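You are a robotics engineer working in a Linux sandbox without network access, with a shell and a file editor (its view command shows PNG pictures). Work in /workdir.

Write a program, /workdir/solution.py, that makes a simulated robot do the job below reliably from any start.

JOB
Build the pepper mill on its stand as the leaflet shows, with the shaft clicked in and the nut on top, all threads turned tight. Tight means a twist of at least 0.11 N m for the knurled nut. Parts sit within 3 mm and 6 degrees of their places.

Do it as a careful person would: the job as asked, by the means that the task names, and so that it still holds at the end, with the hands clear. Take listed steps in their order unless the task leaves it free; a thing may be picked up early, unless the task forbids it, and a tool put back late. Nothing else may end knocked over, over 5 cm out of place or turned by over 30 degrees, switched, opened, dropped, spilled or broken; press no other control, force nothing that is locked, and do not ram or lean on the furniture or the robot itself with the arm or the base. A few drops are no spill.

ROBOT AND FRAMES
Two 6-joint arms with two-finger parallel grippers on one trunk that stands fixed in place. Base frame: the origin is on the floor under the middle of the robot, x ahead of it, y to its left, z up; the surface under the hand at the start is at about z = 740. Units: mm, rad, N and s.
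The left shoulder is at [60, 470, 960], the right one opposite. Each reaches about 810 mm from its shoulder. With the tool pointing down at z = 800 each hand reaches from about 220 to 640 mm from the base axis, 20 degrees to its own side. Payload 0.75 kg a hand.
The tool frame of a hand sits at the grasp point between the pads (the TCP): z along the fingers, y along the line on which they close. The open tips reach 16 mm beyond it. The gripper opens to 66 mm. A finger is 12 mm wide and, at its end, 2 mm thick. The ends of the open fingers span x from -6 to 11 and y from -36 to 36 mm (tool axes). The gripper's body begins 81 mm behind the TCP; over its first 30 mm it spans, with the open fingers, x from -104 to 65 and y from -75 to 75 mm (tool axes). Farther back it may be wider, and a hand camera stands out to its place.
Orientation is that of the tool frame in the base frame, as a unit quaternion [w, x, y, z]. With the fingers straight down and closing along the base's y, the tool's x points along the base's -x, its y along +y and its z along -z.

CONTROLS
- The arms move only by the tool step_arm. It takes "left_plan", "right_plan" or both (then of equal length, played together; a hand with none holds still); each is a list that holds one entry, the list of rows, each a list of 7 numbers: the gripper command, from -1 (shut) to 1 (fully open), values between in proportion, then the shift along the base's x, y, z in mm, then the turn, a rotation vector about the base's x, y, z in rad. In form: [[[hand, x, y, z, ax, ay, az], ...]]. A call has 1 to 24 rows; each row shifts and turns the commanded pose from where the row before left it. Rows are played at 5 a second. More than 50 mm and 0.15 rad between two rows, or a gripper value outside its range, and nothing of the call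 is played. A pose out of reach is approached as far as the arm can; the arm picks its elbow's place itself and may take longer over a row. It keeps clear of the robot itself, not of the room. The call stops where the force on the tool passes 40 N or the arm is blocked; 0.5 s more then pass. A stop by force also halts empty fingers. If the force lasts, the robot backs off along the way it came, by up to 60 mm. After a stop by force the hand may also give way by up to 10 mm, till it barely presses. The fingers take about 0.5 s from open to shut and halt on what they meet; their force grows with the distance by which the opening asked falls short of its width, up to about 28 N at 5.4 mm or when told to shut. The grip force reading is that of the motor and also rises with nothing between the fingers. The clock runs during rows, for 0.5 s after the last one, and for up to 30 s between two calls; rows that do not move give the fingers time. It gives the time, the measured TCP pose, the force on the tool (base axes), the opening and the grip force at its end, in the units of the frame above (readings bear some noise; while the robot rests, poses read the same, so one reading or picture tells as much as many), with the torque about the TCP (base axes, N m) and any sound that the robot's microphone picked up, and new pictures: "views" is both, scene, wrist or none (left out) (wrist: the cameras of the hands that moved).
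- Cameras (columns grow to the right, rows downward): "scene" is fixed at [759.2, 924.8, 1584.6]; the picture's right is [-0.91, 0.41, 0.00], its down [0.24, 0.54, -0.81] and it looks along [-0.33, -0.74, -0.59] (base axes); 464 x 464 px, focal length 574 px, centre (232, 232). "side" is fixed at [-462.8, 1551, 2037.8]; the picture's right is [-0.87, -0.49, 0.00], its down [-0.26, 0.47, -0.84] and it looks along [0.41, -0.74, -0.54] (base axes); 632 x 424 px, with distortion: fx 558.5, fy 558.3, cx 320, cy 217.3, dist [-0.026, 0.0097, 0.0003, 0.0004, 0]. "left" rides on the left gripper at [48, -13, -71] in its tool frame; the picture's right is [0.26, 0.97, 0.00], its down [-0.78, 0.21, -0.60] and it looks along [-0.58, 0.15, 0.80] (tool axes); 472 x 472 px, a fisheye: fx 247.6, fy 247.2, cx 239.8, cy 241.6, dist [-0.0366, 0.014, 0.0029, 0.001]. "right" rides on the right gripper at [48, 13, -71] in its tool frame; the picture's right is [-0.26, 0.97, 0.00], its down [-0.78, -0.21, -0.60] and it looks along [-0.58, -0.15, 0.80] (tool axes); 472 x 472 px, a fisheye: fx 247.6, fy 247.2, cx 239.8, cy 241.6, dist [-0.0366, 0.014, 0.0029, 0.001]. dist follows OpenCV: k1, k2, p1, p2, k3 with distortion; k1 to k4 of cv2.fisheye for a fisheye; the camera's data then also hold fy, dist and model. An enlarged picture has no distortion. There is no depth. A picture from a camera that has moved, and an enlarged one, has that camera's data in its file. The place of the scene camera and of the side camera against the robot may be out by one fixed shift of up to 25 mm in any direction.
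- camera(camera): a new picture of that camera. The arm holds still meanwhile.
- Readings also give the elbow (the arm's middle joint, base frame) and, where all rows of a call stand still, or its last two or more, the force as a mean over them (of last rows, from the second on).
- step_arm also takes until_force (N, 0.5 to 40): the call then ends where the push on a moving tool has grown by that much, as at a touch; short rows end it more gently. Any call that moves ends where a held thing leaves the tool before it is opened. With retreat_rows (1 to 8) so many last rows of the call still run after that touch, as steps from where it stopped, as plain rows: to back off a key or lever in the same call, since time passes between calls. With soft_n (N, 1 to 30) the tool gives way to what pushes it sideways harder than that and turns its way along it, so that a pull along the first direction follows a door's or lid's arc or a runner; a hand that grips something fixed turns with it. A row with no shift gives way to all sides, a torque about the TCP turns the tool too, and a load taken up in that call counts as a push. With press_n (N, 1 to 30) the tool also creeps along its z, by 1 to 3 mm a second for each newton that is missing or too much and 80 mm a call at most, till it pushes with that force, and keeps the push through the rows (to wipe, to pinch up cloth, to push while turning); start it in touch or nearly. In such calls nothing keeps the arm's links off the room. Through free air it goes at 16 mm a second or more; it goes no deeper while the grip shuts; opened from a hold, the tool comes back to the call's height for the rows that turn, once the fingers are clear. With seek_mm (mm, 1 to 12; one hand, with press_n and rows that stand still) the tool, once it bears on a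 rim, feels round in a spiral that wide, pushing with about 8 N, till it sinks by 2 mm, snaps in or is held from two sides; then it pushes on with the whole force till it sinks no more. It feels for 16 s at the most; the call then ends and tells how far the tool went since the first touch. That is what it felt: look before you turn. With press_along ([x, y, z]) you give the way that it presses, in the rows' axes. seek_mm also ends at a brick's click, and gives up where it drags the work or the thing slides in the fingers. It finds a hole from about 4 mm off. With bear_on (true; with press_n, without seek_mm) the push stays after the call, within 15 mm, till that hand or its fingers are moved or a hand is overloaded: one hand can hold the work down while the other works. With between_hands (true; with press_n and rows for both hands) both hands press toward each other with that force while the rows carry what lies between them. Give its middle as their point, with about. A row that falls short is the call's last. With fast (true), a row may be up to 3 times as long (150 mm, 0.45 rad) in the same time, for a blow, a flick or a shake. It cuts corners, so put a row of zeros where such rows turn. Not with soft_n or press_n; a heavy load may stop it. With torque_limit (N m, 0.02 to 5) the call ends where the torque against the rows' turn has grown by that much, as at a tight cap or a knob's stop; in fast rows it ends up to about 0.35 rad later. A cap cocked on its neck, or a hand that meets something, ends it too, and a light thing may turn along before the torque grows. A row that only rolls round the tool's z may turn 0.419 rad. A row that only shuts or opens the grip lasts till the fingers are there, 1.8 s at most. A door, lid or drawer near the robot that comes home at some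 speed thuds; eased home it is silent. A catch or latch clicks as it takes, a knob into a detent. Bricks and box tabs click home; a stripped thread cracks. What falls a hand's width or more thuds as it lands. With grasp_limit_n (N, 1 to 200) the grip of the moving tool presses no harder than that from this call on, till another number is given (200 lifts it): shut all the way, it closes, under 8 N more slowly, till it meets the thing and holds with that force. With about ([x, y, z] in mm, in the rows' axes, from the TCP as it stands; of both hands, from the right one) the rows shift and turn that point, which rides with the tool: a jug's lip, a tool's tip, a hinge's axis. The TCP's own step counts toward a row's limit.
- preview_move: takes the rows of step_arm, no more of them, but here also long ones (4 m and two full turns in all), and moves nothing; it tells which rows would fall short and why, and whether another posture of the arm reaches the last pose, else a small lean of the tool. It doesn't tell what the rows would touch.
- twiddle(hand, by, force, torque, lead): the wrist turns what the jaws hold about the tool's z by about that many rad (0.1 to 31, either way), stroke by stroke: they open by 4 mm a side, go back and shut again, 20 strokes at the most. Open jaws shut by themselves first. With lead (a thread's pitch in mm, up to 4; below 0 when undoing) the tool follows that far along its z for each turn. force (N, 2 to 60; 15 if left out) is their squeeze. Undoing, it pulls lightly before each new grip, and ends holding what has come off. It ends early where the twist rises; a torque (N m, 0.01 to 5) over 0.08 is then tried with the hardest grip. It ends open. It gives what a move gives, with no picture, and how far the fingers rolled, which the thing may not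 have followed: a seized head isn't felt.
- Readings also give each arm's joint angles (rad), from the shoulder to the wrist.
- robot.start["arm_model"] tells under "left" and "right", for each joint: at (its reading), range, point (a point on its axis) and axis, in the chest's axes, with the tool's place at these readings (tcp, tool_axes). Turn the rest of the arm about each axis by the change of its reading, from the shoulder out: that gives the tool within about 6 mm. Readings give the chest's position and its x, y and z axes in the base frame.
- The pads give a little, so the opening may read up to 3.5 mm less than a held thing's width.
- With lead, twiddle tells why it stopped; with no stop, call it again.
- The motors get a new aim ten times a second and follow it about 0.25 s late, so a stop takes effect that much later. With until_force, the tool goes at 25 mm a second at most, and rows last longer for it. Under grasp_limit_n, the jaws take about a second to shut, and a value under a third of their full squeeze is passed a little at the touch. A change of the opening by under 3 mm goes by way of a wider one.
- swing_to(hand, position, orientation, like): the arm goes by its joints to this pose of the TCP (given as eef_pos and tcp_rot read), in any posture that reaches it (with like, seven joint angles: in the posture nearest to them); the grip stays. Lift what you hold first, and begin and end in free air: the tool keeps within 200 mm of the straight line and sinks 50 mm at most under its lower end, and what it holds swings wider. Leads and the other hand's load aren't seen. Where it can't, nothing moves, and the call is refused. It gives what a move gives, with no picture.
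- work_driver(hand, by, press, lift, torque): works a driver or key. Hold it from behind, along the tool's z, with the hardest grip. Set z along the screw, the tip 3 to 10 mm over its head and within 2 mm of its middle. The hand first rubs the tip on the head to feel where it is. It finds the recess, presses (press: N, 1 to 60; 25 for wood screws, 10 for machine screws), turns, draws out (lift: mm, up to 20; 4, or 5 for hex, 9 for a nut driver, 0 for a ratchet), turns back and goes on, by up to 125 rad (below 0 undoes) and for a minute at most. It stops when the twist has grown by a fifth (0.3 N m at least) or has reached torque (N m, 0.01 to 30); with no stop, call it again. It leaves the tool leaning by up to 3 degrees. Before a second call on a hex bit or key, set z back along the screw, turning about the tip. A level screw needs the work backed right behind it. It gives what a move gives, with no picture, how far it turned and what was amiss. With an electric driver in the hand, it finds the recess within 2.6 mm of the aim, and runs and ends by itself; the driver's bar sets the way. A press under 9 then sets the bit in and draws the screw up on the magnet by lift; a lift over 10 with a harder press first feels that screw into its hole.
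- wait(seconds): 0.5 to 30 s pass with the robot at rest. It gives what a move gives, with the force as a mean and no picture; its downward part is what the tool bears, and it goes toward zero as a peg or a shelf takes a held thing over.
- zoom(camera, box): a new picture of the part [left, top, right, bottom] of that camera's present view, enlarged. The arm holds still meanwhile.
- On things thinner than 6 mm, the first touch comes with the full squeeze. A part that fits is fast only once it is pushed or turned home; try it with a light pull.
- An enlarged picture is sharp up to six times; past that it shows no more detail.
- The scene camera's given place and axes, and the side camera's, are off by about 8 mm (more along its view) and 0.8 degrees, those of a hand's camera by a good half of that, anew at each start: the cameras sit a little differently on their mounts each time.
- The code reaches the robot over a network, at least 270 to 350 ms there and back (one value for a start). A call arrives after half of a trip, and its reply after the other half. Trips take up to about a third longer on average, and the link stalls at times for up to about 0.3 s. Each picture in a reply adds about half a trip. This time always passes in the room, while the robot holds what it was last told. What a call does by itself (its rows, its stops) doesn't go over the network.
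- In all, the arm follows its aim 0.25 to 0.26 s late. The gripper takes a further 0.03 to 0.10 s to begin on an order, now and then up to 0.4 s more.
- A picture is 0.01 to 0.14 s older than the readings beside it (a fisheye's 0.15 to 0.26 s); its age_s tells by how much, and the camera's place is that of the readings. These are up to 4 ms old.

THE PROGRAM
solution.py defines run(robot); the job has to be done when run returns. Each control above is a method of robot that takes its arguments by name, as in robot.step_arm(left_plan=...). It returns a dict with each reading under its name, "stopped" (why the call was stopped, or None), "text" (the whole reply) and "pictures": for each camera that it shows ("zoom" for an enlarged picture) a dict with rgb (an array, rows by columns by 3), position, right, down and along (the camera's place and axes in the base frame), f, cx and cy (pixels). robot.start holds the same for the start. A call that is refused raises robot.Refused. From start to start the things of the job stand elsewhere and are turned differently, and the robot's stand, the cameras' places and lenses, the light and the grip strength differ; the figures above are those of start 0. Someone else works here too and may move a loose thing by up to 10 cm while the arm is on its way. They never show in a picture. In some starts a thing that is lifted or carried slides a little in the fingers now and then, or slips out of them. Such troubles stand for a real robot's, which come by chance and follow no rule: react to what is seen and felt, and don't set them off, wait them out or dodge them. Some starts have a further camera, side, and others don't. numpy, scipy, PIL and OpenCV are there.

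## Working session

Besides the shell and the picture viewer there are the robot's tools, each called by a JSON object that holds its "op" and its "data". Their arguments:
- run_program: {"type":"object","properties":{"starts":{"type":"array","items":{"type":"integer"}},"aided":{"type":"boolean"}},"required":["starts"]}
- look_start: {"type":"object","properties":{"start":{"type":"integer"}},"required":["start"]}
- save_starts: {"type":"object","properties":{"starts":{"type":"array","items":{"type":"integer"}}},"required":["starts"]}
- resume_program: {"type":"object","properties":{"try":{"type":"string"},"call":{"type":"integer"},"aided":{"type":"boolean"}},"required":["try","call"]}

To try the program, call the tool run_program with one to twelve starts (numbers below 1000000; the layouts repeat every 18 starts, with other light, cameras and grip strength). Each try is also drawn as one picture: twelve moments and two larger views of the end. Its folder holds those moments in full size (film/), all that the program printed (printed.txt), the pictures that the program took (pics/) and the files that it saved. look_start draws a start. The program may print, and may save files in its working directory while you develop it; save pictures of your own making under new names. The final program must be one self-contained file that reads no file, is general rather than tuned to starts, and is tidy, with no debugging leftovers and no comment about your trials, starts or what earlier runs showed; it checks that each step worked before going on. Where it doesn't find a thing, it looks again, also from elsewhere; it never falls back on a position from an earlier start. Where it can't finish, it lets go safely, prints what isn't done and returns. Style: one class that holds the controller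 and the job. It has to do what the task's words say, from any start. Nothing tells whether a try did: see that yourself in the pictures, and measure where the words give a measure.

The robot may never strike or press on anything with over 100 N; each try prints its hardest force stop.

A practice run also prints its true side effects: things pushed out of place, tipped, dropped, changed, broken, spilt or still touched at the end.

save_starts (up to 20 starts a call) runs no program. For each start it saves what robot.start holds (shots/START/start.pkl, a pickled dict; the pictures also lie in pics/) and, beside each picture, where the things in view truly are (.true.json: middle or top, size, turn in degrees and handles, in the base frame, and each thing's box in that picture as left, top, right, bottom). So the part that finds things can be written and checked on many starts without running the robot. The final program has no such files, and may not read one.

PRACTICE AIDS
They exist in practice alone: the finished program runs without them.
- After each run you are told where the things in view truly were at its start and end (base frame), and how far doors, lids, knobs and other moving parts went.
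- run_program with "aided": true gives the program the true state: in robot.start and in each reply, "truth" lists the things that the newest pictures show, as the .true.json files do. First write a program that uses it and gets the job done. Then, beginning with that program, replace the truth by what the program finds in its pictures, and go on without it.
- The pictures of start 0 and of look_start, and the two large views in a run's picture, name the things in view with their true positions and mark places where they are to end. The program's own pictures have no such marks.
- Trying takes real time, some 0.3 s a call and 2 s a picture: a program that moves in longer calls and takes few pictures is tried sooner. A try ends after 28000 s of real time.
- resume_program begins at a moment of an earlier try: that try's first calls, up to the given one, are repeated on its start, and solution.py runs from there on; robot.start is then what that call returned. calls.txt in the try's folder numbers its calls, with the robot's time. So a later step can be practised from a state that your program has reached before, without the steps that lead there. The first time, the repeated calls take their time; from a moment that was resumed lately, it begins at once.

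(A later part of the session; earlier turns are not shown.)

```bash
cd /workdir && cat src/f_plan.py src/m_ctl.py src/n_plan.py
```

```text
# ------------------------------------------------------------------ grips and clearance

PAD_MIDDLE = np.array([2.5, 0.0, 6.0])
# Width where the pads take each part, the height of that place, and how far the tips may reach past it.
GRIPS = {"shaft": (ROD, 0, 0), "ring": (32, 9, 7), "spring": (12, 13, 11), "foot": (56.4, 22, 13),
         "band": (55.6, 7, 5), "waist": (48, 22, 14), "window": (53.6, 16, 12), "shoulder": (56.2, 10, 8),
         "bush": (39, 14, 5), "plate": (13.8, 9, 5), "head": (56, 18, 12), "nut": (21.8, 9, 7)}
LEANS = (0, 12, 24, 34, 40, 42, 44, 46, 54, 62, 70, 80, 90, 100, 112, 124, 136, 146, 158, 170)
KEYED = ("shaft", "plate")
HOVER = 70.0
# Turning the nut: the turn of one row, the opening, the tips' height over its base, and that of a hand clear of it.
NUT_STEP, NUT_OPENING, NUT_BITE, NUT_HOVER = np.radians(7.5), 35.0, 4.0, 26.0


def opening_for(name):
    return {"shaft": 24.0, "spring": 23.0}.get(name, min(2 * SHAPES[name].radius + 16, MAX_OPENING))


def backed_off(tools, distance, tall):
    """The hand on its way to a grip: above it, or behind it where something tall stands there."""
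    way = -UP if tall else unit(tools[..., 2, :3] * [1, 0, 1])
    out = tools.copy()
    out[..., :3, 3] += distance * (tools[..., :3, :3] @ way[..., None])[..., 0]
    return out


def hand_spheres(opening):
    """Rows of (x, y, z in the tool's frame, radius, doubt) that cover the hand."""
    share = np.array([0, 0.05, 0.11, 0.19, 0.3, 0.45, 0.6, 0.8, 1])[:, None, None]
    finger = FINGER[:4] * (1 - share) + FINGER[4:] * share + [0, opening / 2 + 1, 0]
    finger = np.vstack([finger.reshape(-1, 3), (finger[:, 1] + finger[:, 3]) / 2])
    rail = [(x, y, -95, 16) for x in (-12, 14) for y in np.linspace(-60, 60, 5)]
    lens = [(x, y, z, 0) for x, z in ((54, -66), (65, -81), (50, -96)) for y in np.linspace(-28, 28, 9)]
    housing = [(x, y, z, 0) for x, z in ((-104, -96), (-111, -117), (-84, -102), (-65, -109), (-72, -140))
               for y in (-22, 0, 22)]
    wrist = [(0, 0, z, 42) for z in (-135, -165, -200)]
    return np.array([(x, side * y, z, 0, 1.5 - z / 33) for x, y, z in finger for side in (1, -1)]
                    + [(*sphere, 3.0) for sphere in rail + lens + housing + wrist])


def part_spheres(name, frame):
    """The same for a part at this pose in the tool's frame."""
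    shape = SHAPES[name]
    r, z = shape.outline.T
    rims = revolved(r[r > 0.8 * shape.radius, None], z[r > 0.8 * shape.radius, None], RING[::8]).reshape(-1, 3)
    points = apply(frame, np.vstack([rims, revolved(0, np.linspace(0, shape.height, 12), 0)]))
    return np.hstack([points, np.tile([3.0, 2.0], (len(points), 1))])


def part_obstacles(name, frame):
    shape = SHAPES[name]
    if name == "stand":
        return [box(frame, 70, 55, 2, shape.height)]
    if name == "shaft":
        return [box(frame, 0, 0, 3.7, shape.height), box(frame, 0, 0, 11, 30), box(frame @ shift(z=10), 0, 0, 28, 4)]
    r, z = shape.outline.T
    return [box(frame, 0, 0, shape.radius + 2, z[r > 0.85 * shape.radius].max()),
            box(frame, 0, 0, 0.8 * shape.radius, shape.height)]


def from_body(points):
    """How far points lie from the robot's own deck, its mast and the feet of its arms."""
    x, y, z = np.moveaxis(points, -1, 0)
    deck = np.hypot(np.maximum(x - 184, 0), np.maximum(z - 848, 0))
    feet = np.hypot(np.maximum(np.hypot(x - 60, np.abs(y) - 470) - 120, 0), np.maximum(z - 990, 0))
    return np.minimum(np.minimum(deck, feet), np.hypot(x + 50, y) - 100)


def grips_on(name, final):
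    """The ways to hold a part, before turning about its axis: (cost, the tool's pose in the part's frame).

    For the final move the shaft is held low and steeply, so that it can be pressed home.
    """
    _, height, bite = GRIPS[name]
    ways = []
    for lean in sorted({sign * lean for lean in LEANS for sign in (1, -1)}):
        along, across = np.cos(np.radians(lean)), max(abs(np.sin(np.radians(lean))), 0.01)
        # Rows of: cost, a height on the part's axis, and how far the tips reach past that point.
        if name == "shaft":
            places = [(z / 30 + abs(abs(lean) - 42) / 16 + 0.5 * (10.5 - depth), z, depth)
                      for z in range(47, 48 if final else 132, 14) for depth in (10.5, 6)[:2 - final]
                      if 42 <= abs(lean) <= (46 if final else 100)]
        else:
            to_tip = min(10.5 / max(abs(along), 0.01), 9.5 / across)
            places = [(6 * (1 - share), height + (to_tip - share * bite) * np.clip(1.5 * along, -1, 1), 10.5)
                      for share in (1, 0.8, 0.6)]
            depth = (SHAPES[name].radius - 1.4 - 7.5 * abs(along)) / across
            if across > 0.6 and depth < 10.5:
                other = (height + 4, depth) if name == "spring" else (height, depth - 2.5)
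                places += [(6 - depth / 2, height, depth), (7 - depth / 2, *other)]
        for cost, z, depth in places:
            ways.append((cost + (6 if final else 2) * (lean < 0),
                         shift(z=z) @ hand_turn(0, lean) @ shift(-PAD_MIDDLE[0], 0, depth - FINGER[0, 2])))
    return ways


def nut_grip(lean):
    """The tool's pose on the nut for turning it, leant by so many degrees."""
    return shift(z=NUT_BITE) @ hand_turn(0, lean) @ shift(4 * np.clip(lean / 35, -1, 1) - 3.6, 0, -16.3)


def posture_cost(q):
    """How awkward these joint angles are; infinite where the arm cannot take them."""
    with np.errstate(invalid="ignore"):
        room = np.minimum(q - JOINT_LOW, JOINT_HIGH - q)
        cost = (np.exp((0.3 - room) / 0.1).sum(-1) * 0.3 + 3 * np.exp((0.55 - q[..., 2]) / 0.15)
                + 3 * np.exp((0.3 - np.abs(q[..., 4])) / 0.12) + 0.25 * q[..., 3] ** 2)
        return np.where(within_range(q) & (q[..., 2] > 0.42) & (np.abs(q[..., 4]) > 0.2), cost, np.inf)


# ------------------------------------------------------------------ the controller and the job

SAFE_HEIGHT = 1040.0
PARK = np.array([-0.04, -0.38, 1.82, 0.0, 1.7, -0.04])
TOUR = np.array([
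    [-0.61, -0.14, 1.78, 0.68, 1.46, 1.59], [0.25, -0.04, 1.92, 0.82, 0.53, 2.11],
    [0.49, 0.27, 1.35, 0.52, 1.12, 2.16], [0.83, 0.31, 1.28, 0.47, 1.23, 2.12],
    [0.29, 0.16, 1.27, 0.87, 1.68, 1.66], [0.81, -0.02, 1.43, -0.11, 1.34, 0.26],
    [0.92, 0.23, 1.23, 0.08, 1.61, -0.88], [1.08, 0.38, 1.23, -0.75, 1.8, -1.29],
    [0.56, 0.19, 1.35, -0.34, 1.65, -1.44], [0.18, -0.23, 1.76, -0.2, 1.73, -1.03],
    [0.18, -0.06, 1.52, 0.04, 1.6, -0.48]])


class PepperMill:
    """Drives both arms, looks for the parts and builds the mill."""

    def __init__(self, robot):
        self.robot = robot
        self.reading = robot.start
        self.errors = {h: np.zeros(len(ERROR_SPREAD)) for h in HANDS}
        self.aim = {h: self.read_tool(h) for h in HANDS}
        self.drift = {h: np.zeros((2, 6)) for h in HANDS}
        self.grip = {h: 1.0 for h in HANDS}
        self.lens = {h: robot.start["pictures"][h] for h in HANDS}
        self.mount = {h: inverse(self.read_tool(h)) @ camera_frame(self.lens[h]) for h in HANDS}
        self.wood = {}
        self.ground = None
        self.table_level = TABLE
        self.sightings = []
        self.places = {}
        self.built = []
        self.held = None
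        self.tried = []
        self.last_hand = "left"
        self.clicked = False

    # -------------------------------------------------------------- readings

    def call(self, control, **arguments):
        try:
            reply = getattr(self.robot, control)(**arguments)
        except self.robot.Refused as reason:
            raise RuntimeError("%s was refused: %s" % (control, reason)) from reason
        if "left_eef_pos" in reply:
            self.reading = reply
        for sound in re.findall(r"\b(snap|pop)\b", reply["text"]):
            self.clicked = sound == "snap"
        return reply

    def joints(self, hand):
        return np.delete(self.reading[hand + "_joint angles"], 2)

    def read_tool(self, hand):
        turn = Rotation.from_quat(np.roll(self.reading[hand + "_tcp_rot"], -1))
        return pose(self.reading[hand + "_eef_pos"], turn.as_rotvec())

    def opening(self, hand):
        return self.reading[hand + "_opening"]

    def tool_at(self, hand, q):
        """Where the fingers truly are when the joints read q."""
        return forward(hand, true_joints(hand, q, self.errors[hand]))

    def tool(self, hand):
        q = self.joints(hand)
        return self.tool_at(hand, q) @ inverse(forward(hand, q)) @ self.read_tool(hand)

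    def joints_for(self, hand, tool, flip=None):
        """The joint readings at which the fingers truly are at these poses."""
        flip = flip or (1 if self.joints(hand)[4] > 0 else -1)
        true = solve_joints(hand, tool, flip)
        return 2 * true - true_joints(hand, true, self.errors[hand])

    # -------------------------------------------------------------- moving

    def play(self, hand, aims, **options):
        """Commands these poses, one a row. Gives why the arm stopped short, if it did."""
        rows = []
        for aim in aims:
            step = gap(self.aim[hand], aim)
            count = int(max(np.linalg.norm(step[:3]) / 48, np.linalg.norm(step[3:]) / 0.145)) + 1
            rows += [[self.grip[hand], *(step / count).tolist()]] * count
            self.aim[hand] = aim
        for first in range(0, len(rows), 24):
            reply = self.call("step_arm", **{hand + "_plan": [rows[first:first + 24]]}, **options)
            if reply["stopped"] or "out of reach" in reply["text"]:
                self.steady(hand)
                return reply["stopped"] or "out of reach"
        return None

    def command_joints(self, hand, q):
        aim = forward(hand, q)
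        reply = self.call("swing_to", hand=hand, position=aim[:3, 3].tolist(),
                          orientation=np.roll(Rotation.from_matrix(aim[:3, :3]).as_quat(), 1).tolist(),
                          like=np.insert(q, 2, 0).tolist())
        self.aim[hand] = aim
        return reply["stopped"]

    def steady(self, hand):
        """After a stop the robot keeps an aim of its own: commands the pose that holds the arm where it is."""
        q = self.joints(hand) - dead_band(hand, self.joints(hand))[0]
        self.aim[hand] = forward(hand, q)
        with contextlib.suppress(RuntimeError):
            self.command_joints(hand, q)

    def follow(self, hand, tools, free=True):
        """Leads the fingers through these poses, making up for each joint's sag and friction."""
        here = self.joints_for(hand, self.tool(hand))
        path = self.joints_for(hand, np.asarray(tools))
        if not np.isfinite(path).all():
            raise RuntimeError("a pose is out of reach")
        read = solve_joints(hand, self.read_tool(hand), np.sign(here[4]))
        path = read + wrap(np.vstack([here, path]) - here)
        way = np.clip(np.diff(path, axis=0) / 0.0008, -1, 1)
        way = np.vstack([way[:1], way])
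        middle, half = dead_band(hand, path)
        drift = self.drift[hand]
        command = path - middle + way * half - (drift[0] * (1 - way) + drift[1] * (1 + way)) / 2
        stopped = self.play(hand, forward(hand, command[0 if len(tools) > 1 else 1:]))
        if free and not stopped:
            miss = wrap(self.joints_for(hand, self.tool(hand)) - here - (path[-1] - read))
            drift += 0.6 * np.clip(miss, -0.015, 0.015) * np.maximum([-way[-1], way[-1]], 0)
        return stopped

    def line(self, hand, goal, stride=14.0, free=True):
        start = self.tool(hand)
        step = gap(start, goal)
        count = int(max(np.linalg.norm(step[:3]), 150 * np.linalg.norm(step[3:])) / stride) + 1
        return self.follow(hand, between(start, goal, count), free)

    def settle(self, hand, goal, within=0.8, point=(0, 0, 0), tries=7):
        """Closes in on the goal till the point (in the tool's frame) is within so many mm."""
        for _ in range(tries):
            tool = self.tool(hand)
            miss = (apply(goal, point) - apply(tool, point)) * [1, 1, 0.6]
            if np.linalg.norm(miss) < within and np.linalg.norm(gap(tool, goal)[3:]) < 0.012:
                return True
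            if self.line(hand, goal):
                break
        return False

    def swing(self, hand, q):
        """Goes straight by the joints to these readings."""
        start = self.joints(hand)
        count = int(np.abs((q - start) * [1.6, 1.6, 1.2, 0.7, 0.8, 0.4]).max()) + 1
        for leg in np.linspace(start, q, count + 1)[1:]:
            middle, half = dead_band(hand, leg)
            leg = leg - middle + half * np.clip((q - start) / 0.03, -1, 1)
            try:
                stopped = self.command_joints(hand, leg)
            except RuntimeError:
                stopped = self.play(hand, forward(hand, np.linspace(self.joints(hand), leg, 13)[1:]))
            if stopped:
                self.steady(hand)
                return stopped
        self.drift[hand] *= 0.5
        return None

    def set_jaws(self, hand, opening, **options):
        self.grip[hand] = float(np.clip(2 * opening / MAX_OPENING - 1, -1, 1))
        self.play(hand, [self.aim[hand]] * 2, **options)
        return self.opening(hand)

    # -------------------------------------------------------------- looking

    def register(self, view):
        """Gives a view the true place of its camera and of its hand."""
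        hand, q = view["hand"], view["q"]
        view["frame"] = true_camera(view, self.errors[hand])
        view["tool"] = view["frame"] @ inverse(self.eye(hand))
        view["wood"] = self.wood.get(hand)
        return view

    def eye(self, hand):
        """The camera's pose in the frame of the fingers."""
        return nudged(self.mount[hand], self.errors[hand][11:])

    def look(self, hand, points=None, margin=0.0):
        """A picture from this hand; enlarged to these points and so many mm round them, if given."""
        if points is None:
            view = dict(self.call("camera", camera=hand)["pictures"][hand])
        else:
            lens = dict(self.lens[hand], frame=self.tool(hand) @ self.eye(hand))
            points = np.reshape(points, (-1, 3))
            around = (points[:, None] + margin * np.vstack([np.eye(3), -np.eye(3)])).reshape(-1, 3)
            pixels = project(lens, around)
            size = lens["rgb"].shape[0]
            half = np.clip(np.ptp(pixels, axis=0).max() / 2, 36, 150)
            middle = np.clip((pixels.min(0) + pixels.max(0)) / 2, half, size - half)
            box = [int(round(v)) for v in (*(middle - half), *(middle + half))]
            view = dict(self.call("zoom", camera=hand, box=box)["pictures"]["zoom"])
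        view.update(hand=hand, q=self.joints(hand), read=camera_frame(view), opening=self.opening(hand))
        return self.register(view)

    def look_down(self, spot, margin, hands=HANDS):
        """An enlarged picture of the table round the spot, from a safe height."""
        target = np.array([spot[0], spot[1], TABLE + 10])
        rim = target + revolved(margin, 0, RING[::8])
        options = []
        for hand in hands:
            inward = unit((shoulder_of(hand) - target) * [1, 1, 0])
            for heading, lean, back in itertools.product(RING[::4], (8, 20, 32), (0, 60, 120, 180, 240)):
                tool = hand_turn(heading, lean)
                tool[:3, 3] = target + back * inward - apply(tool, self.eye(hand)[:3, 3])
                tool[2, 3] = SAFE_HEIGHT
                q = self.joints_for(hand, tool, 1)
                if within_range(q) and q[4] > 0.4:
                    view = dict(self.lens[hand], tool=tool, frame=tool @ self.eye(hand), opening=self.opening(hand))
                    travel = np.abs(q - self.joints(hand)).sum()
                    options.append((back / 40 + 0.3 * travel - 20 * in_sight(view, rim).mean(), hand, q))
        if not options:
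            raise RuntimeError("no view of the table at %.0f, %.0f" % tuple(spot[:2]))
        _, hand, q = min(options, key=lambda option: option[0])
        self.park(OTHER[hand])
        self.go(hand, q)
        return dict(self.look(hand, rim), blockers=[(SHAPES[name], self.places[name]) for name in self.built])

    def go(self, hand, q):
        """Goes to a posture high above the table."""
        if self.ground:
            self.travel(hand, self.tool_at(hand, q))
        elif self.swing(hand, q):
            raise RuntimeError("the arm was stopped on its way")

    def park(self, hand):
        if np.abs(self.joints(hand) - PARK).max() > 0.1:
            self.go(hand, PARK)

    def calibrate(self):
        """Finds both arms' joint errors from pictures of the table taken in many postures."""
        views = []
        for hand in HANDS:
            self.play(hand, [shift(z=max(0, SAFE_HEIGHT + 20 - self.aim[hand][2, 3])) @ self.aim[hand]])
            self.park(hand)
        for hand in HANDS:
            for q in TOUR:
                self.swing(hand, q)
                views.append(self.look(hand))
            self.park(hand)
        for view in views:
            view["free"] = free_pixels(view)
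        self.errors = adjust_arms(views, feature_tracks(views))[0]
        for hand in HANDS:
            self.wood[hand] = np.median([table_tone(self.register(v)) for v in views if v["hand"] == hand], axis=0)
        return [self.register(view) for view in views]

    # -------------------------------------------------------------- planning

    def clearance(self, hand, q, spheres, ignored=()):
        """How far the arm keeps from all things in each posture, in units of its doubt."""
        _, fore, wrist, tool = links(hand, true_joints(hand, q, self.errors[hand]))
        share = np.linspace(0, 1, 6)[:, None]
        points = np.concatenate([apply(tool, spheres[:, :3]),
                                 fore[:, None, :3, 3] * share + wrist[:, None, :3, 3] * (1 - share)], 1)
        radius, doubt = np.vstack([spheres[:, 3:], [[40, 4]] * len(share)]).T
        body = (from_body(apply(forward(hand, q), spheres[:, :3])) - 1.35 * spheres[:, 3]).min(1) / 4
        return np.minimum(((self.distance(points, ignored) - radius) / doubt).min(1), body)

    def distance(self, points, ignored=(), boards=True):
        """How far each point lies from the nearest thing, up to 90 mm."""
        flat = points.reshape(-1, 3)
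        nearest = np.minimum(flat[:, 2] - self.ground.levels[cell_of(flat)] - (self.table_level - TABLE), 90)
        x, y, z = flat.T.copy()
        obstacles = [(board, self.table_level - TABLE) for board in self.ground.boards[0 if boards else 2:]]
        obstacles += [(obstacle, 0) for name, frame in self.places.items() if name not in ignored
                      for obstacle in part_obstacles(name, frame)]
        for obstacle, rise in obstacles:
            low, high = obstacle.low - 90, obstacle.high + 90
            close = np.flatnonzero((z < high[2]) & (y > low[1]) & (y < high[1]) & (x > low[0]) & (x < high[0]))
            nearest[close] = np.minimum(nearest[close], distance_to(obstacle, flat[close] - rise * UP))
        return nearest.reshape(points.shape[:-1])

    def costs(self, hand, path, opening, ignored=()):
        """How awkward or tight each of many ways is; the first axis of path runs along the ways."""
        q = self.joints_for(hand, np.array(path), 1)
        cost = posture_cost(q).max(0) + np.nan_to_num(np.abs(np.diff(q, axis=0)) ** 2).sum((0, -1))
        spheres, room = hand_spheres(opening), np.full(cost.shape, 30.0)
        for postures in q[np.argsort([tools[..., 2, 3].mean() for tools in path])]:
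            free = (cost < 20) & (room > 0.5)
            if free.any():
                room[free] = np.minimum(room[free], self.clearance(hand, postures[free], spheres, ignored))
        return np.where((cost < 20) & (room > 0.5), cost + 6 / np.maximum(room, 0.5), np.inf)

    def put_costs(self, hand, name, tools, rise):
        """The same for lowering a part by rise to these poses of the hand and leaving it there."""
        path = [tools @ shift(z=-45)] + [shift(z=z) @ tools for z in (0, rise / 2, rise)]
        return self.costs(hand, path, GRIPS[name][0] + 8, [name])

    def grips_for(self, name, targets, rise, final):
        """All grips on a part, and for each hand what it costs to set it down so at the best of the targets."""
        way_costs, ways = (np.array(column) for column in zip(*grips_on(name, final)))
        grips = spin(2, RING[::16 if name == "shaft" else 2])[:, None] @ ways
        tools = targets[:, None, None] @ (grips if final and name in KEYED else grips[:1])
        return grips, {hand: np.broadcast_to(way_costs + self.put_costs(hand, name, tools, rise).min(0), grips.shape[:2])
                       for hand in HANDS}

    def plan_pick(self, name, source, grips, put_costs, on_mill=False):
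        """The best way to take a part from this pose: its cost, the hand, the part's pose and the grip on it."""
        if name == "shaft" and lean_of(source) > 60:
            source = source @ spin(2, np.arctan2(source[2, 1], source[2, 0]))
        sources = [source] + [source @ shift(z=SHAPES[name].height) @ spin(0, np.pi)] * (name == "spring")
        plans = []
        for hand, frame in itertools.product(HANDS, sources):
            total = put_costs[hand].copy()
            usable = np.isfinite(total)
            if usable.any():
                path = [backed_off(frame @ grips[usable], distance, on_mill or name == "shaft") for distance in (0, 25, HOVER)]
                total[usable] += self.costs(hand, path, opening_for(name), [name])
                for tool in self.tried:
                    total[usable] += 4 * (np.abs((path[0] - tool) * [20, 20, 20, 1]).max((1, 2)) < 5)
            best = np.unravel_index(total.argmin(), total.shape)
            plans.append(SimpleNamespace(cost=total[best], hand=hand, frame=frame, grip=grips[best], on_mill=on_mill))
        return min(plans, key=lambda plan: plan.cost)

    def free_spots(self, name, source):
        """Level places on the table or a board that are clear of all things, the handiest first."""
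        inner = cv2.erode(self.ground.table.astype(np.uint8), disc(SHAPES[name].radius + 40)) > 0
        spots = CELLS[::12, ::12][inner[::12, ::12]]
        rims = spots[:, None] + revolved(SHAPES[name].radius + 14, 0, RING[::4])
        on_board = np.min([distance_to(board, rims) for board in self.ground.boards[:2]], axis=0) < 0
        spots[:, 2] = self.table_level + BOARD * on_board[:, 0]
        above = spots[:, None] + revolved(np.array([[0], [22], [45]]) + SHAPES[name].radius / 2, 11, RING[::4]).reshape(-1, 3)
        room = self.distance(above, [name], False).min(1)
        spots = spots[(on_board.all(1) | ~on_board.any(1)) & (room > 10) & (self.ground.levels[cell_of(spots)] == TABLE)]
        handy = np.r_[400, self.places["stand"][1, 3] / 2]
        return sorted(spots, key=lambda s: np.linalg.norm(s[:2] - handy) + 0.4 * np.linalg.norm(s[:2] - source[:2, 3]))

    def plan_relay(self, name, source, onward):
        """A place to move the part to, upright or else lying, from which a grip for the onward move is open.

        Gives the plan for taking it and the poses in which it may be set down.
        """
        shape, spots = SHAPES[name], self.free_spots(name, source)[:40]
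        flat = spin(1, np.radians(96.5 if name == "shaft" else 90))
        upright = [(np.eye(4), RING[::2], spots, 5)] * int(lean_of(source) < 140)
        lying = [(spin(2, bearing) @ flat, RING[::32], spots[::4], 2) for bearing in RING[::4]]
        for attitudes in (upright, lying):
            options = []
            for turn, spins, places, wanted in attitudes:
                for spot in places:
                    rest = shift(*(spot - [*middle_of(shape, turn)[:2], lowest(shape, turn)])) @ turn
                    if self.distance(apply(rest, [0, 0, shape.height]) + 30 * UP, [name]) < 15:
                        continue
                    plan = self.plan_pick(name, source, *self.grips_for(name, rest @ spin(2, spins), 40, False))
                    if np.isfinite(plan.cost):
                        cost = self.plan_pick(name, rest, *onward).cost
                        options.append((plan.cost + min(cost, 100), plan, rest @ spin(2, RING[::2])))
                        wanted -= np.isfinite(cost)
                    if wanted == 0:
                        break
            if options:
                return min(options, key=lambda option: option[0])[1:]
            if name == "shaft":
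                onward = self.grips_for(name, shift(*spots[0]) @ spin(2, RING[::2]), 40, False)
        raise RuntimeError("no grip on the %s is within reach" % name)

    def travel(self, hand, goal):
        """Takes the hand to the goal through free air, no higher than it has to go."""
        spheres, ignored = hand_spheres(self.opening(hand)), []
        if self.held and self.held.hand == hand:
            spheres, ignored = np.vstack([spheres, part_spheres(self.held.name, self.held.frame)]), [self.held.name]
        ends = np.array([self.tool(hand), goal])
        first, last = self.joints(hand), self.joints_for(hand, goal, 1)
        if not within_range(last, 0.03):
            raise RuntimeError("a pose is out of reach")
        stops = [[], []]
        for options, end in zip(stops, ends):
            inward = unit((shoulder_of(hand) - end[:3, 3]) * [1, 1, 0])
            for rise, back in itertools.product((40, 90, 150, 220, 290), (0, 70, 140)):
                q = self.joints_for(hand, shift(*(rise * UP + back * inward)) @ end, 1)
                if within_range(q) and end[2, 3] + rise < SAFE_HEIGHT + 110:
                    options.append((rise + back, [q]))
            options.append((0, []))
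        routes = sorted(((a + b + 60 * len(up + down), [first] + up + down + [last])
                         for (a, up), (b, down) in itertools.product(*stops)), key=lambda route: route[0])
        at_ends = np.minimum(0.75 * self.clearance(hand, np.array([first, last]), spheres, ignored), 8)
        known = {}

        def margin(a, b):
            if (id(a), id(b)) not in known:
                path = np.linspace(a, b, int(np.abs(a - b).max() / 0.03) + 4)
                places = forward(hand, path)[:, :3, 3]
                away = [np.linalg.norm(places - end, axis=1) for end in forward(hand, [first, last])[:, :3, 3]]
                needed = np.minimum(np.minimum(at_ends[0] + away[0] / 15, at_ends[1] + away[1] / 15), 8)
                known[id(a), id(b)] = (self.clearance(hand, path, spheres, ignored) - needed).min()
            return known[id(a), id(b)]

        route = next((r for _, r in routes if all(margin(a, b) > 0 for a, b in itertools.pairwise(r))), None)
        route = route or max((r for _, r in routes), key=lambda r: min(margin(*leg) for leg in itertools.pairwise(r)))
        for q in route[1:]:
            if self.swing(hand, q):
                raise RuntimeError("the arm was stopped on its way")
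```

```bash
cd /workdir && cat src/o_pick.py
```

```text
    # -------------------------------------------------------------- finding a part

    def look_around(self):
        rows = [[(x, y) for x in (355, 585)[::(-1) ** n]] for n, y in enumerate(range(575, -576, -230))]
        return [self.look_down(spot, 150) for row in rows for spot in row]

    def survey(self):
        """Calibrates the arms, maps the table and notes where the parts lie."""
        tour = self.calibrate()
        for _ in range(3):
            views = self.look_around()
            ground = table_map(tour + views)
            self.sightings = identify(SEARCH_ORDER, list(likely_spots(views, ground)) + ground.middles, tour + views, [])
            self.share()
            if "stand" in self.places:
                ground.levels = ground_levels(ground, self.places["stand"])
                self.ground = ground
                return
        raise RuntimeError("the stand is nowhere to be seen")

    def share(self):
        """Gives each loose part the place of its best sighting; tilt and height count only from near by."""
        best = share_out(self.sightings)
        for name in SHAPES.keys() - set(self.built):
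            self.places.pop(name, None)
            if name in best:
                frame = best[name].frame
                rough = best[name].score < MEASURED and name not in ("shaft", "stand")
                self.places[name] = shift(*middle_of(SHAPES[name], frame)[:2], TABLE + BOARD / 2) if rough else frame

    def note(self, name, frame):
        """Takes it as sure that the part is at this pose, or (None) that it is at none of the places seen."""
        self.sightings = [sighting for sighting in self.sightings if sighting.name != name]
        if frame is not None:
            self.sightings.insert(0, SimpleNamespace(name=name, frame=frame, score=MEASURED))
        self.share()

    def viewpoints(self, hand, point, distance):
        """Poses of the hand from which its camera sees the point: (cost, pose, direction to the camera)."""
        eye = self.eye(hand)
        ways = [(hand_turn(heading, lean), eye[:3, :3] @ [0, -np.sin(off), np.cos(off)])
                for heading in RING[::4] for lean in (0, 20, 42) for off in (0, 0.45)]
        tools = np.array([shift(*(point - apply(turn, eye[:3, 3] + distance * ray))) @ turn for turn, ray in ways])
        costs = self.costs(hand, [tools], MAX_OPENING)
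        travel = np.abs(self.joints_for(hand, tools, 1) - self.joints(hand)).sum(1)
        return costs + 0.3 * np.nan_to_num(travel), tools, unit((tools @ eye)[:, :3, 3] - point)

    def close_views(self, point, margin, preferred=None):
        """Two enlarged pictures of a place, a slanting one and one from another side, both by one hand."""
        views, first = [], None
        for _ in range(2):
            options = []
            for hand, distance in itertools.product([views[0]["hand"]] if views else HANDS, (170, 220, 300)):
                costs, tools, towards = self.viewpoints(hand, point, distance)
                if first is None:
                    costs += 12 * np.abs(towards[:, 2] - 0.72) - 8 * (hand == preferred)
                else:
                    costs += 20 * np.abs(np.arccos(np.clip(towards @ first, -1, 1)) - 0.75) ** 2
                    costs += 10 * np.maximum(0.72 - towards[:, 2], 0)
                for k in np.argsort(costs)[:6]:
                    sight = point + towards[k] * np.arange(45, distance - 30, 6)[:, None]
                    blocked = 6 * (self.distance(sight) < 8).any()
                    options.append((costs[k] + distance / 40 + blocked, hand, tools[k], towards[k]))
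            cost, hand, tool, first = min(options, key=lambda option: option[0])
            if not np.isfinite(cost):
                raise RuntimeError("no close view of %.0f, %.0f" % tuple(point[:2]))
            self.park(OTHER[hand])
            self.travel(hand, tool)
            if self.grip[hand] < 1:
                self.set_jaws(hand, MAX_OPENING)
            views.append(self.look(hand, point, margin))
        return views

    def inspect(self, name, preferred):
        """Measures a loose part from near by. Gives whether it is there."""
        shape, frame = SHAPES[name], self.places[name]
        views = self.close_views(middle_of(shape, frame), shape.radius + 25 * (name != "stand"), preferred)
        frame = measure(name, frame, views)
        score = match(name, frame, views, True)
        self.seen("inspect", name, frame, views, score, evidence(shape, frame, views))  # dev
        if score < 0.3:
            return False
        if name == "spring" and lean_of(frame) > 45:
            frame = shift(z=self.table_level - TABLE - 2.5 * at_rest(shape, frame)) @ frame
        self.note(name, frame)
        self.table_level = TABLE + 2.5 * at_rest(shape, frame)
        return True

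    def find(self, name, preferred=None):
        """Measures a loose part; where it is not at its last place, searches ever more widely."""
        last, wrong = self.places.get(name), []
        for stage in ("known", "nearby", "everywhere", "again"):
            if stage != "known":
                if stage == "nearby" and last is None:
                    continue
                views = self.look_around() if stage != "nearby" else [
                    self.look_down(last[:3, 3] + [0, y, 0], 130) for y in (-45, 45)]
                spots = [spot for spot in list(likely_spots(views, self.ground)) + self.ground.middles
                         if stage == "again" or all(np.linalg.norm((spot - other)[:2]) > 14 for other in wrong)]
                self.note(name, None)
                self.sightings = identify([name], spots, views, self.sightings)
                self.share()
                self.say(stage, name, [(s.frame[:2, 3].round(), round(s.score, 2)) for s in self.sightings if s.name == name])  # dev
            for _ in range(2 if stage == "known" else 3):
                sighting = share_out(self.sightings).get(name)
                if sighting is None:
                    break
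                if self.inspect(name, preferred):
                    return
                wrong.append(middle_of(SHAPES[name], sighting.frame))
                self.sightings = [s for s in self.sightings if s.name != name or not clash(s, sighting)]
                self.share()
        raise RuntimeError("the %s is nowhere to be found" % name)

    # -------------------------------------------------------------- taking a part and setting it down

    def held_pose(self):
        return self.tool(self.held.hand) @ self.held.frame

    def tool_for(self, frame):
        """The pose of the hand that puts the held part at this pose."""
        return frame @ inverse(self.held.frame)

    def hold_at(self, frame, within):
        return self.settle(self.held.hand, self.tool_for(frame), within, self.held.frame[:3, 3])

    def gripping(self):
        """Whether the fingers press on something as wide as the held part."""
        hand, width = self.held.hand, GRIPS[self.held.name][0]
        return max(width - 6, 2) < self.opening(hand) < width + 2.2 and self.reading[hand + "_grip_force"] > 3

    def check_grip(self):
        if not self.gripping():
            raise RuntimeError("the %s is not in the fingers" % self.held.name)

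    def grasp(self, name, plan):
        """Closes the fingers on a part in the planned grip, after a last look at it."""
        hand, shape, frame = plan.hand, SHAPES[name], plan.frame
        tall = plan.on_mill or name == "shaft"
        clear = 24 if tall else shape.height * abs(frame[2, 2]) + 2 * shape.radius * np.hypot(*frame[2, :2])
        self.tried.append(frame @ plan.grip)
        self.park(OTHER[hand])
        self.travel(hand, backed_off(frame @ plan.grip, HOVER, tall))
        self.set_jaws(hand, opening_for(name))
        self.line(hand, backed_off(frame @ plan.grip, clear + 4, tall))
        view = self.look(hand, middle_of(shape, frame), shape.radius + 12)
        if name == "spring" and lean_of(frame) > 45:
            score, frame = lying_coil([frame], [view], ball(4, 0, 0.5))
        else:
            score, frame = refit(shape, [frame], [view], near(frame, (3, 3, 0.8), 0.005), 6, 1, 0.001)
        self.seen("grasp", name, frame, [view], score, gap(plan.frame, frame))  # dev
        if score < 0.4 * GOOD_SCORES[name][1]:
            raise RuntimeError("the %s is no longer there" % name)
        tool = frame @ plan.grip
        self.line(hand, backed_off(tool, max(clear - 6, 8), tall), 7)
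        self.line(hand, backed_off(tool, 2, tall), 7)
        self.settle(hand, tool, 1.0, tries=4)
        self.where(hand, "at grip", tool)  # dev
        if np.linalg.norm(gap(tool, self.tool(hand))[:3]) > 5:
            raise RuntimeError("the fingers cannot get round the " + name)
        self.set_jaws(hand, 0)
        self.where(hand, "shut", tool)  # dev
        grip = plan.grip.copy()
        grip[:3, 3] += grip[:3, [0, 2]] @ (inverse(tool) @ self.tool(hand))[[0, 2], 3]
        self.held = SimpleNamespace(hand=hand, name=name, frame=inverse(grip), source=frame)
        self.check_grip()

    def pick(self, name, plan):
        self.grasp(name, plan)
        self.line(plan.hand, shift(z=35) @ self.tool(plan.hand))
        self.check_grip()
        self.see_held()
        self.note(name, None)

    def see_held(self):
        """Measures how the part lies in the fingers, between which it may slide and swivel."""
        hand, name = self.held.hand, self.held.name
        shape = SHAPES[name]
        view = self.look(hand, middle_of(shape, self.held_pose()), shape.radius + 10)
        pads, before = view["tool"] @ shift(*PAD_MIDDLE), view["tool"] @ self.held.frame
        play = {"shaft": (0.004, 0.03, 0.004), "spring": (0.004, 0.01, 0.004)}.get(name, (0.012, 0.04, 0.012))
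        for slide, swivels in ((1, (0,)), (3, (0, -0.1, 0.1, -0.2, 0.2, -0.3, 0.3)))[:2 - (name == "spring")]:
            def prior(frame, slack=np.r_[2, 1, 2, play] * [slide, 1, slide, 1, slide, 1]):
                return gap(np.eye(4), inverse(pads) @ frame @ inverse(before) @ pads) / slack

            frames = [pads @ spin(1, angle) @ inverse(pads) @ before for angle in swivels]
            score, frame = refit(shape, frames, [view], prior, 2 + 2 * slide, 1 + 2 * slide)
            self.seen("in hand", name, frame, [view], score, prior(frame, 1))  # dev
            if score > (0.7 if slide == 1 and name != "spring" else 0.35) * GOOD_SCORES[name][1]:
                self.held.frame = inverse(view["tool"]) @ frame
                return
        if name != "spring":
            raise RuntimeError("the %s is not seen in the fingers" % name)

    def best_target(self, targets, rise):
        costs = self.put_costs(self.held.hand, self.held.name, self.tool_for(targets), rise)
        if not np.isfinite(costs.min()):
            raise RuntimeError("the %s cannot be set down in this grip" % self.held.name)
        return costs.argmin()

    def let_go(self):
        """Takes the strain off, opens the fingers a little and draws them back."""
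        hand, name = self.held.hand, self.held.name
        self.line(hand, self.tool(hand), free=False)
        self.places[name], self.held, self.last_hand = self.held_pose(), None, hand
        self.set_jaws(hand, max(self.opening(hand), GRIPS[name][0]) + 10)
        self.line(hand, self.tool(hand) @ shift(z=-45), 9)

    def set_down(self, targets):
        """Leaves the held part on the table in the handiest of these poses."""
        hand, name = self.held.hand, self.held.name
        self.travel(hand, self.tool_for(shift(z=35) @ targets[self.best_target(targets, 40)]))
        self.check_grip()
        self.see_held()
        rest = targets[self.best_target(targets, 40)]
        self.line(hand, self.tool_for(shift(z=9) @ rest), 8)
        self.hold_at(shift(z=6) @ rest, 1.5)
        self.line(hand, self.tool_for(shift(z=-3.5) @ rest), 2, False)
        self.report("set down", rest)  # dev
        self.let_go()
        self.note(name, rest)

    def fetch(self, name):
        """Takes a part in a grip that brings it to its seat; where none is open, moves it elsewhere first."""
        for _ in range(4):
            onward = self.grips_for(name, self.seats(name), self.rise(name) + 10, True)
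            guess = name in self.places and self.plan_pick(name, self.places[name], *onward)
            self.find(name, guess.hand if guess and np.isfinite(guess.cost) else None)
            plan = self.plan_pick(name, self.places[name], *onward)
            self.say("plan", name, plan.cost, plan.hand, plan.grip[:3, 3], "lean %.0f" % (180 - lean_of(plan.grip)), plan.grip[2, 0] > 0)  # dev
            if np.isfinite(plan.cost) and (name != "shaft" or lean_of(plan.frame) < 60):
                self.pick(name, plan)
                return
            plan, targets = self.plan_relay(name, self.places[name], onward)
            self.say("relay", plan.cost, plan.hand, plan.grip[:3, 3], "lean %.0f" % (180 - lean_of(plan.grip)), targets[0][:3, 2:].T)  # dev
            self.pick(name, plan)
            self.set_down(targets)
        raise RuntimeError("no grip brings the %s to its seat" % name)
```

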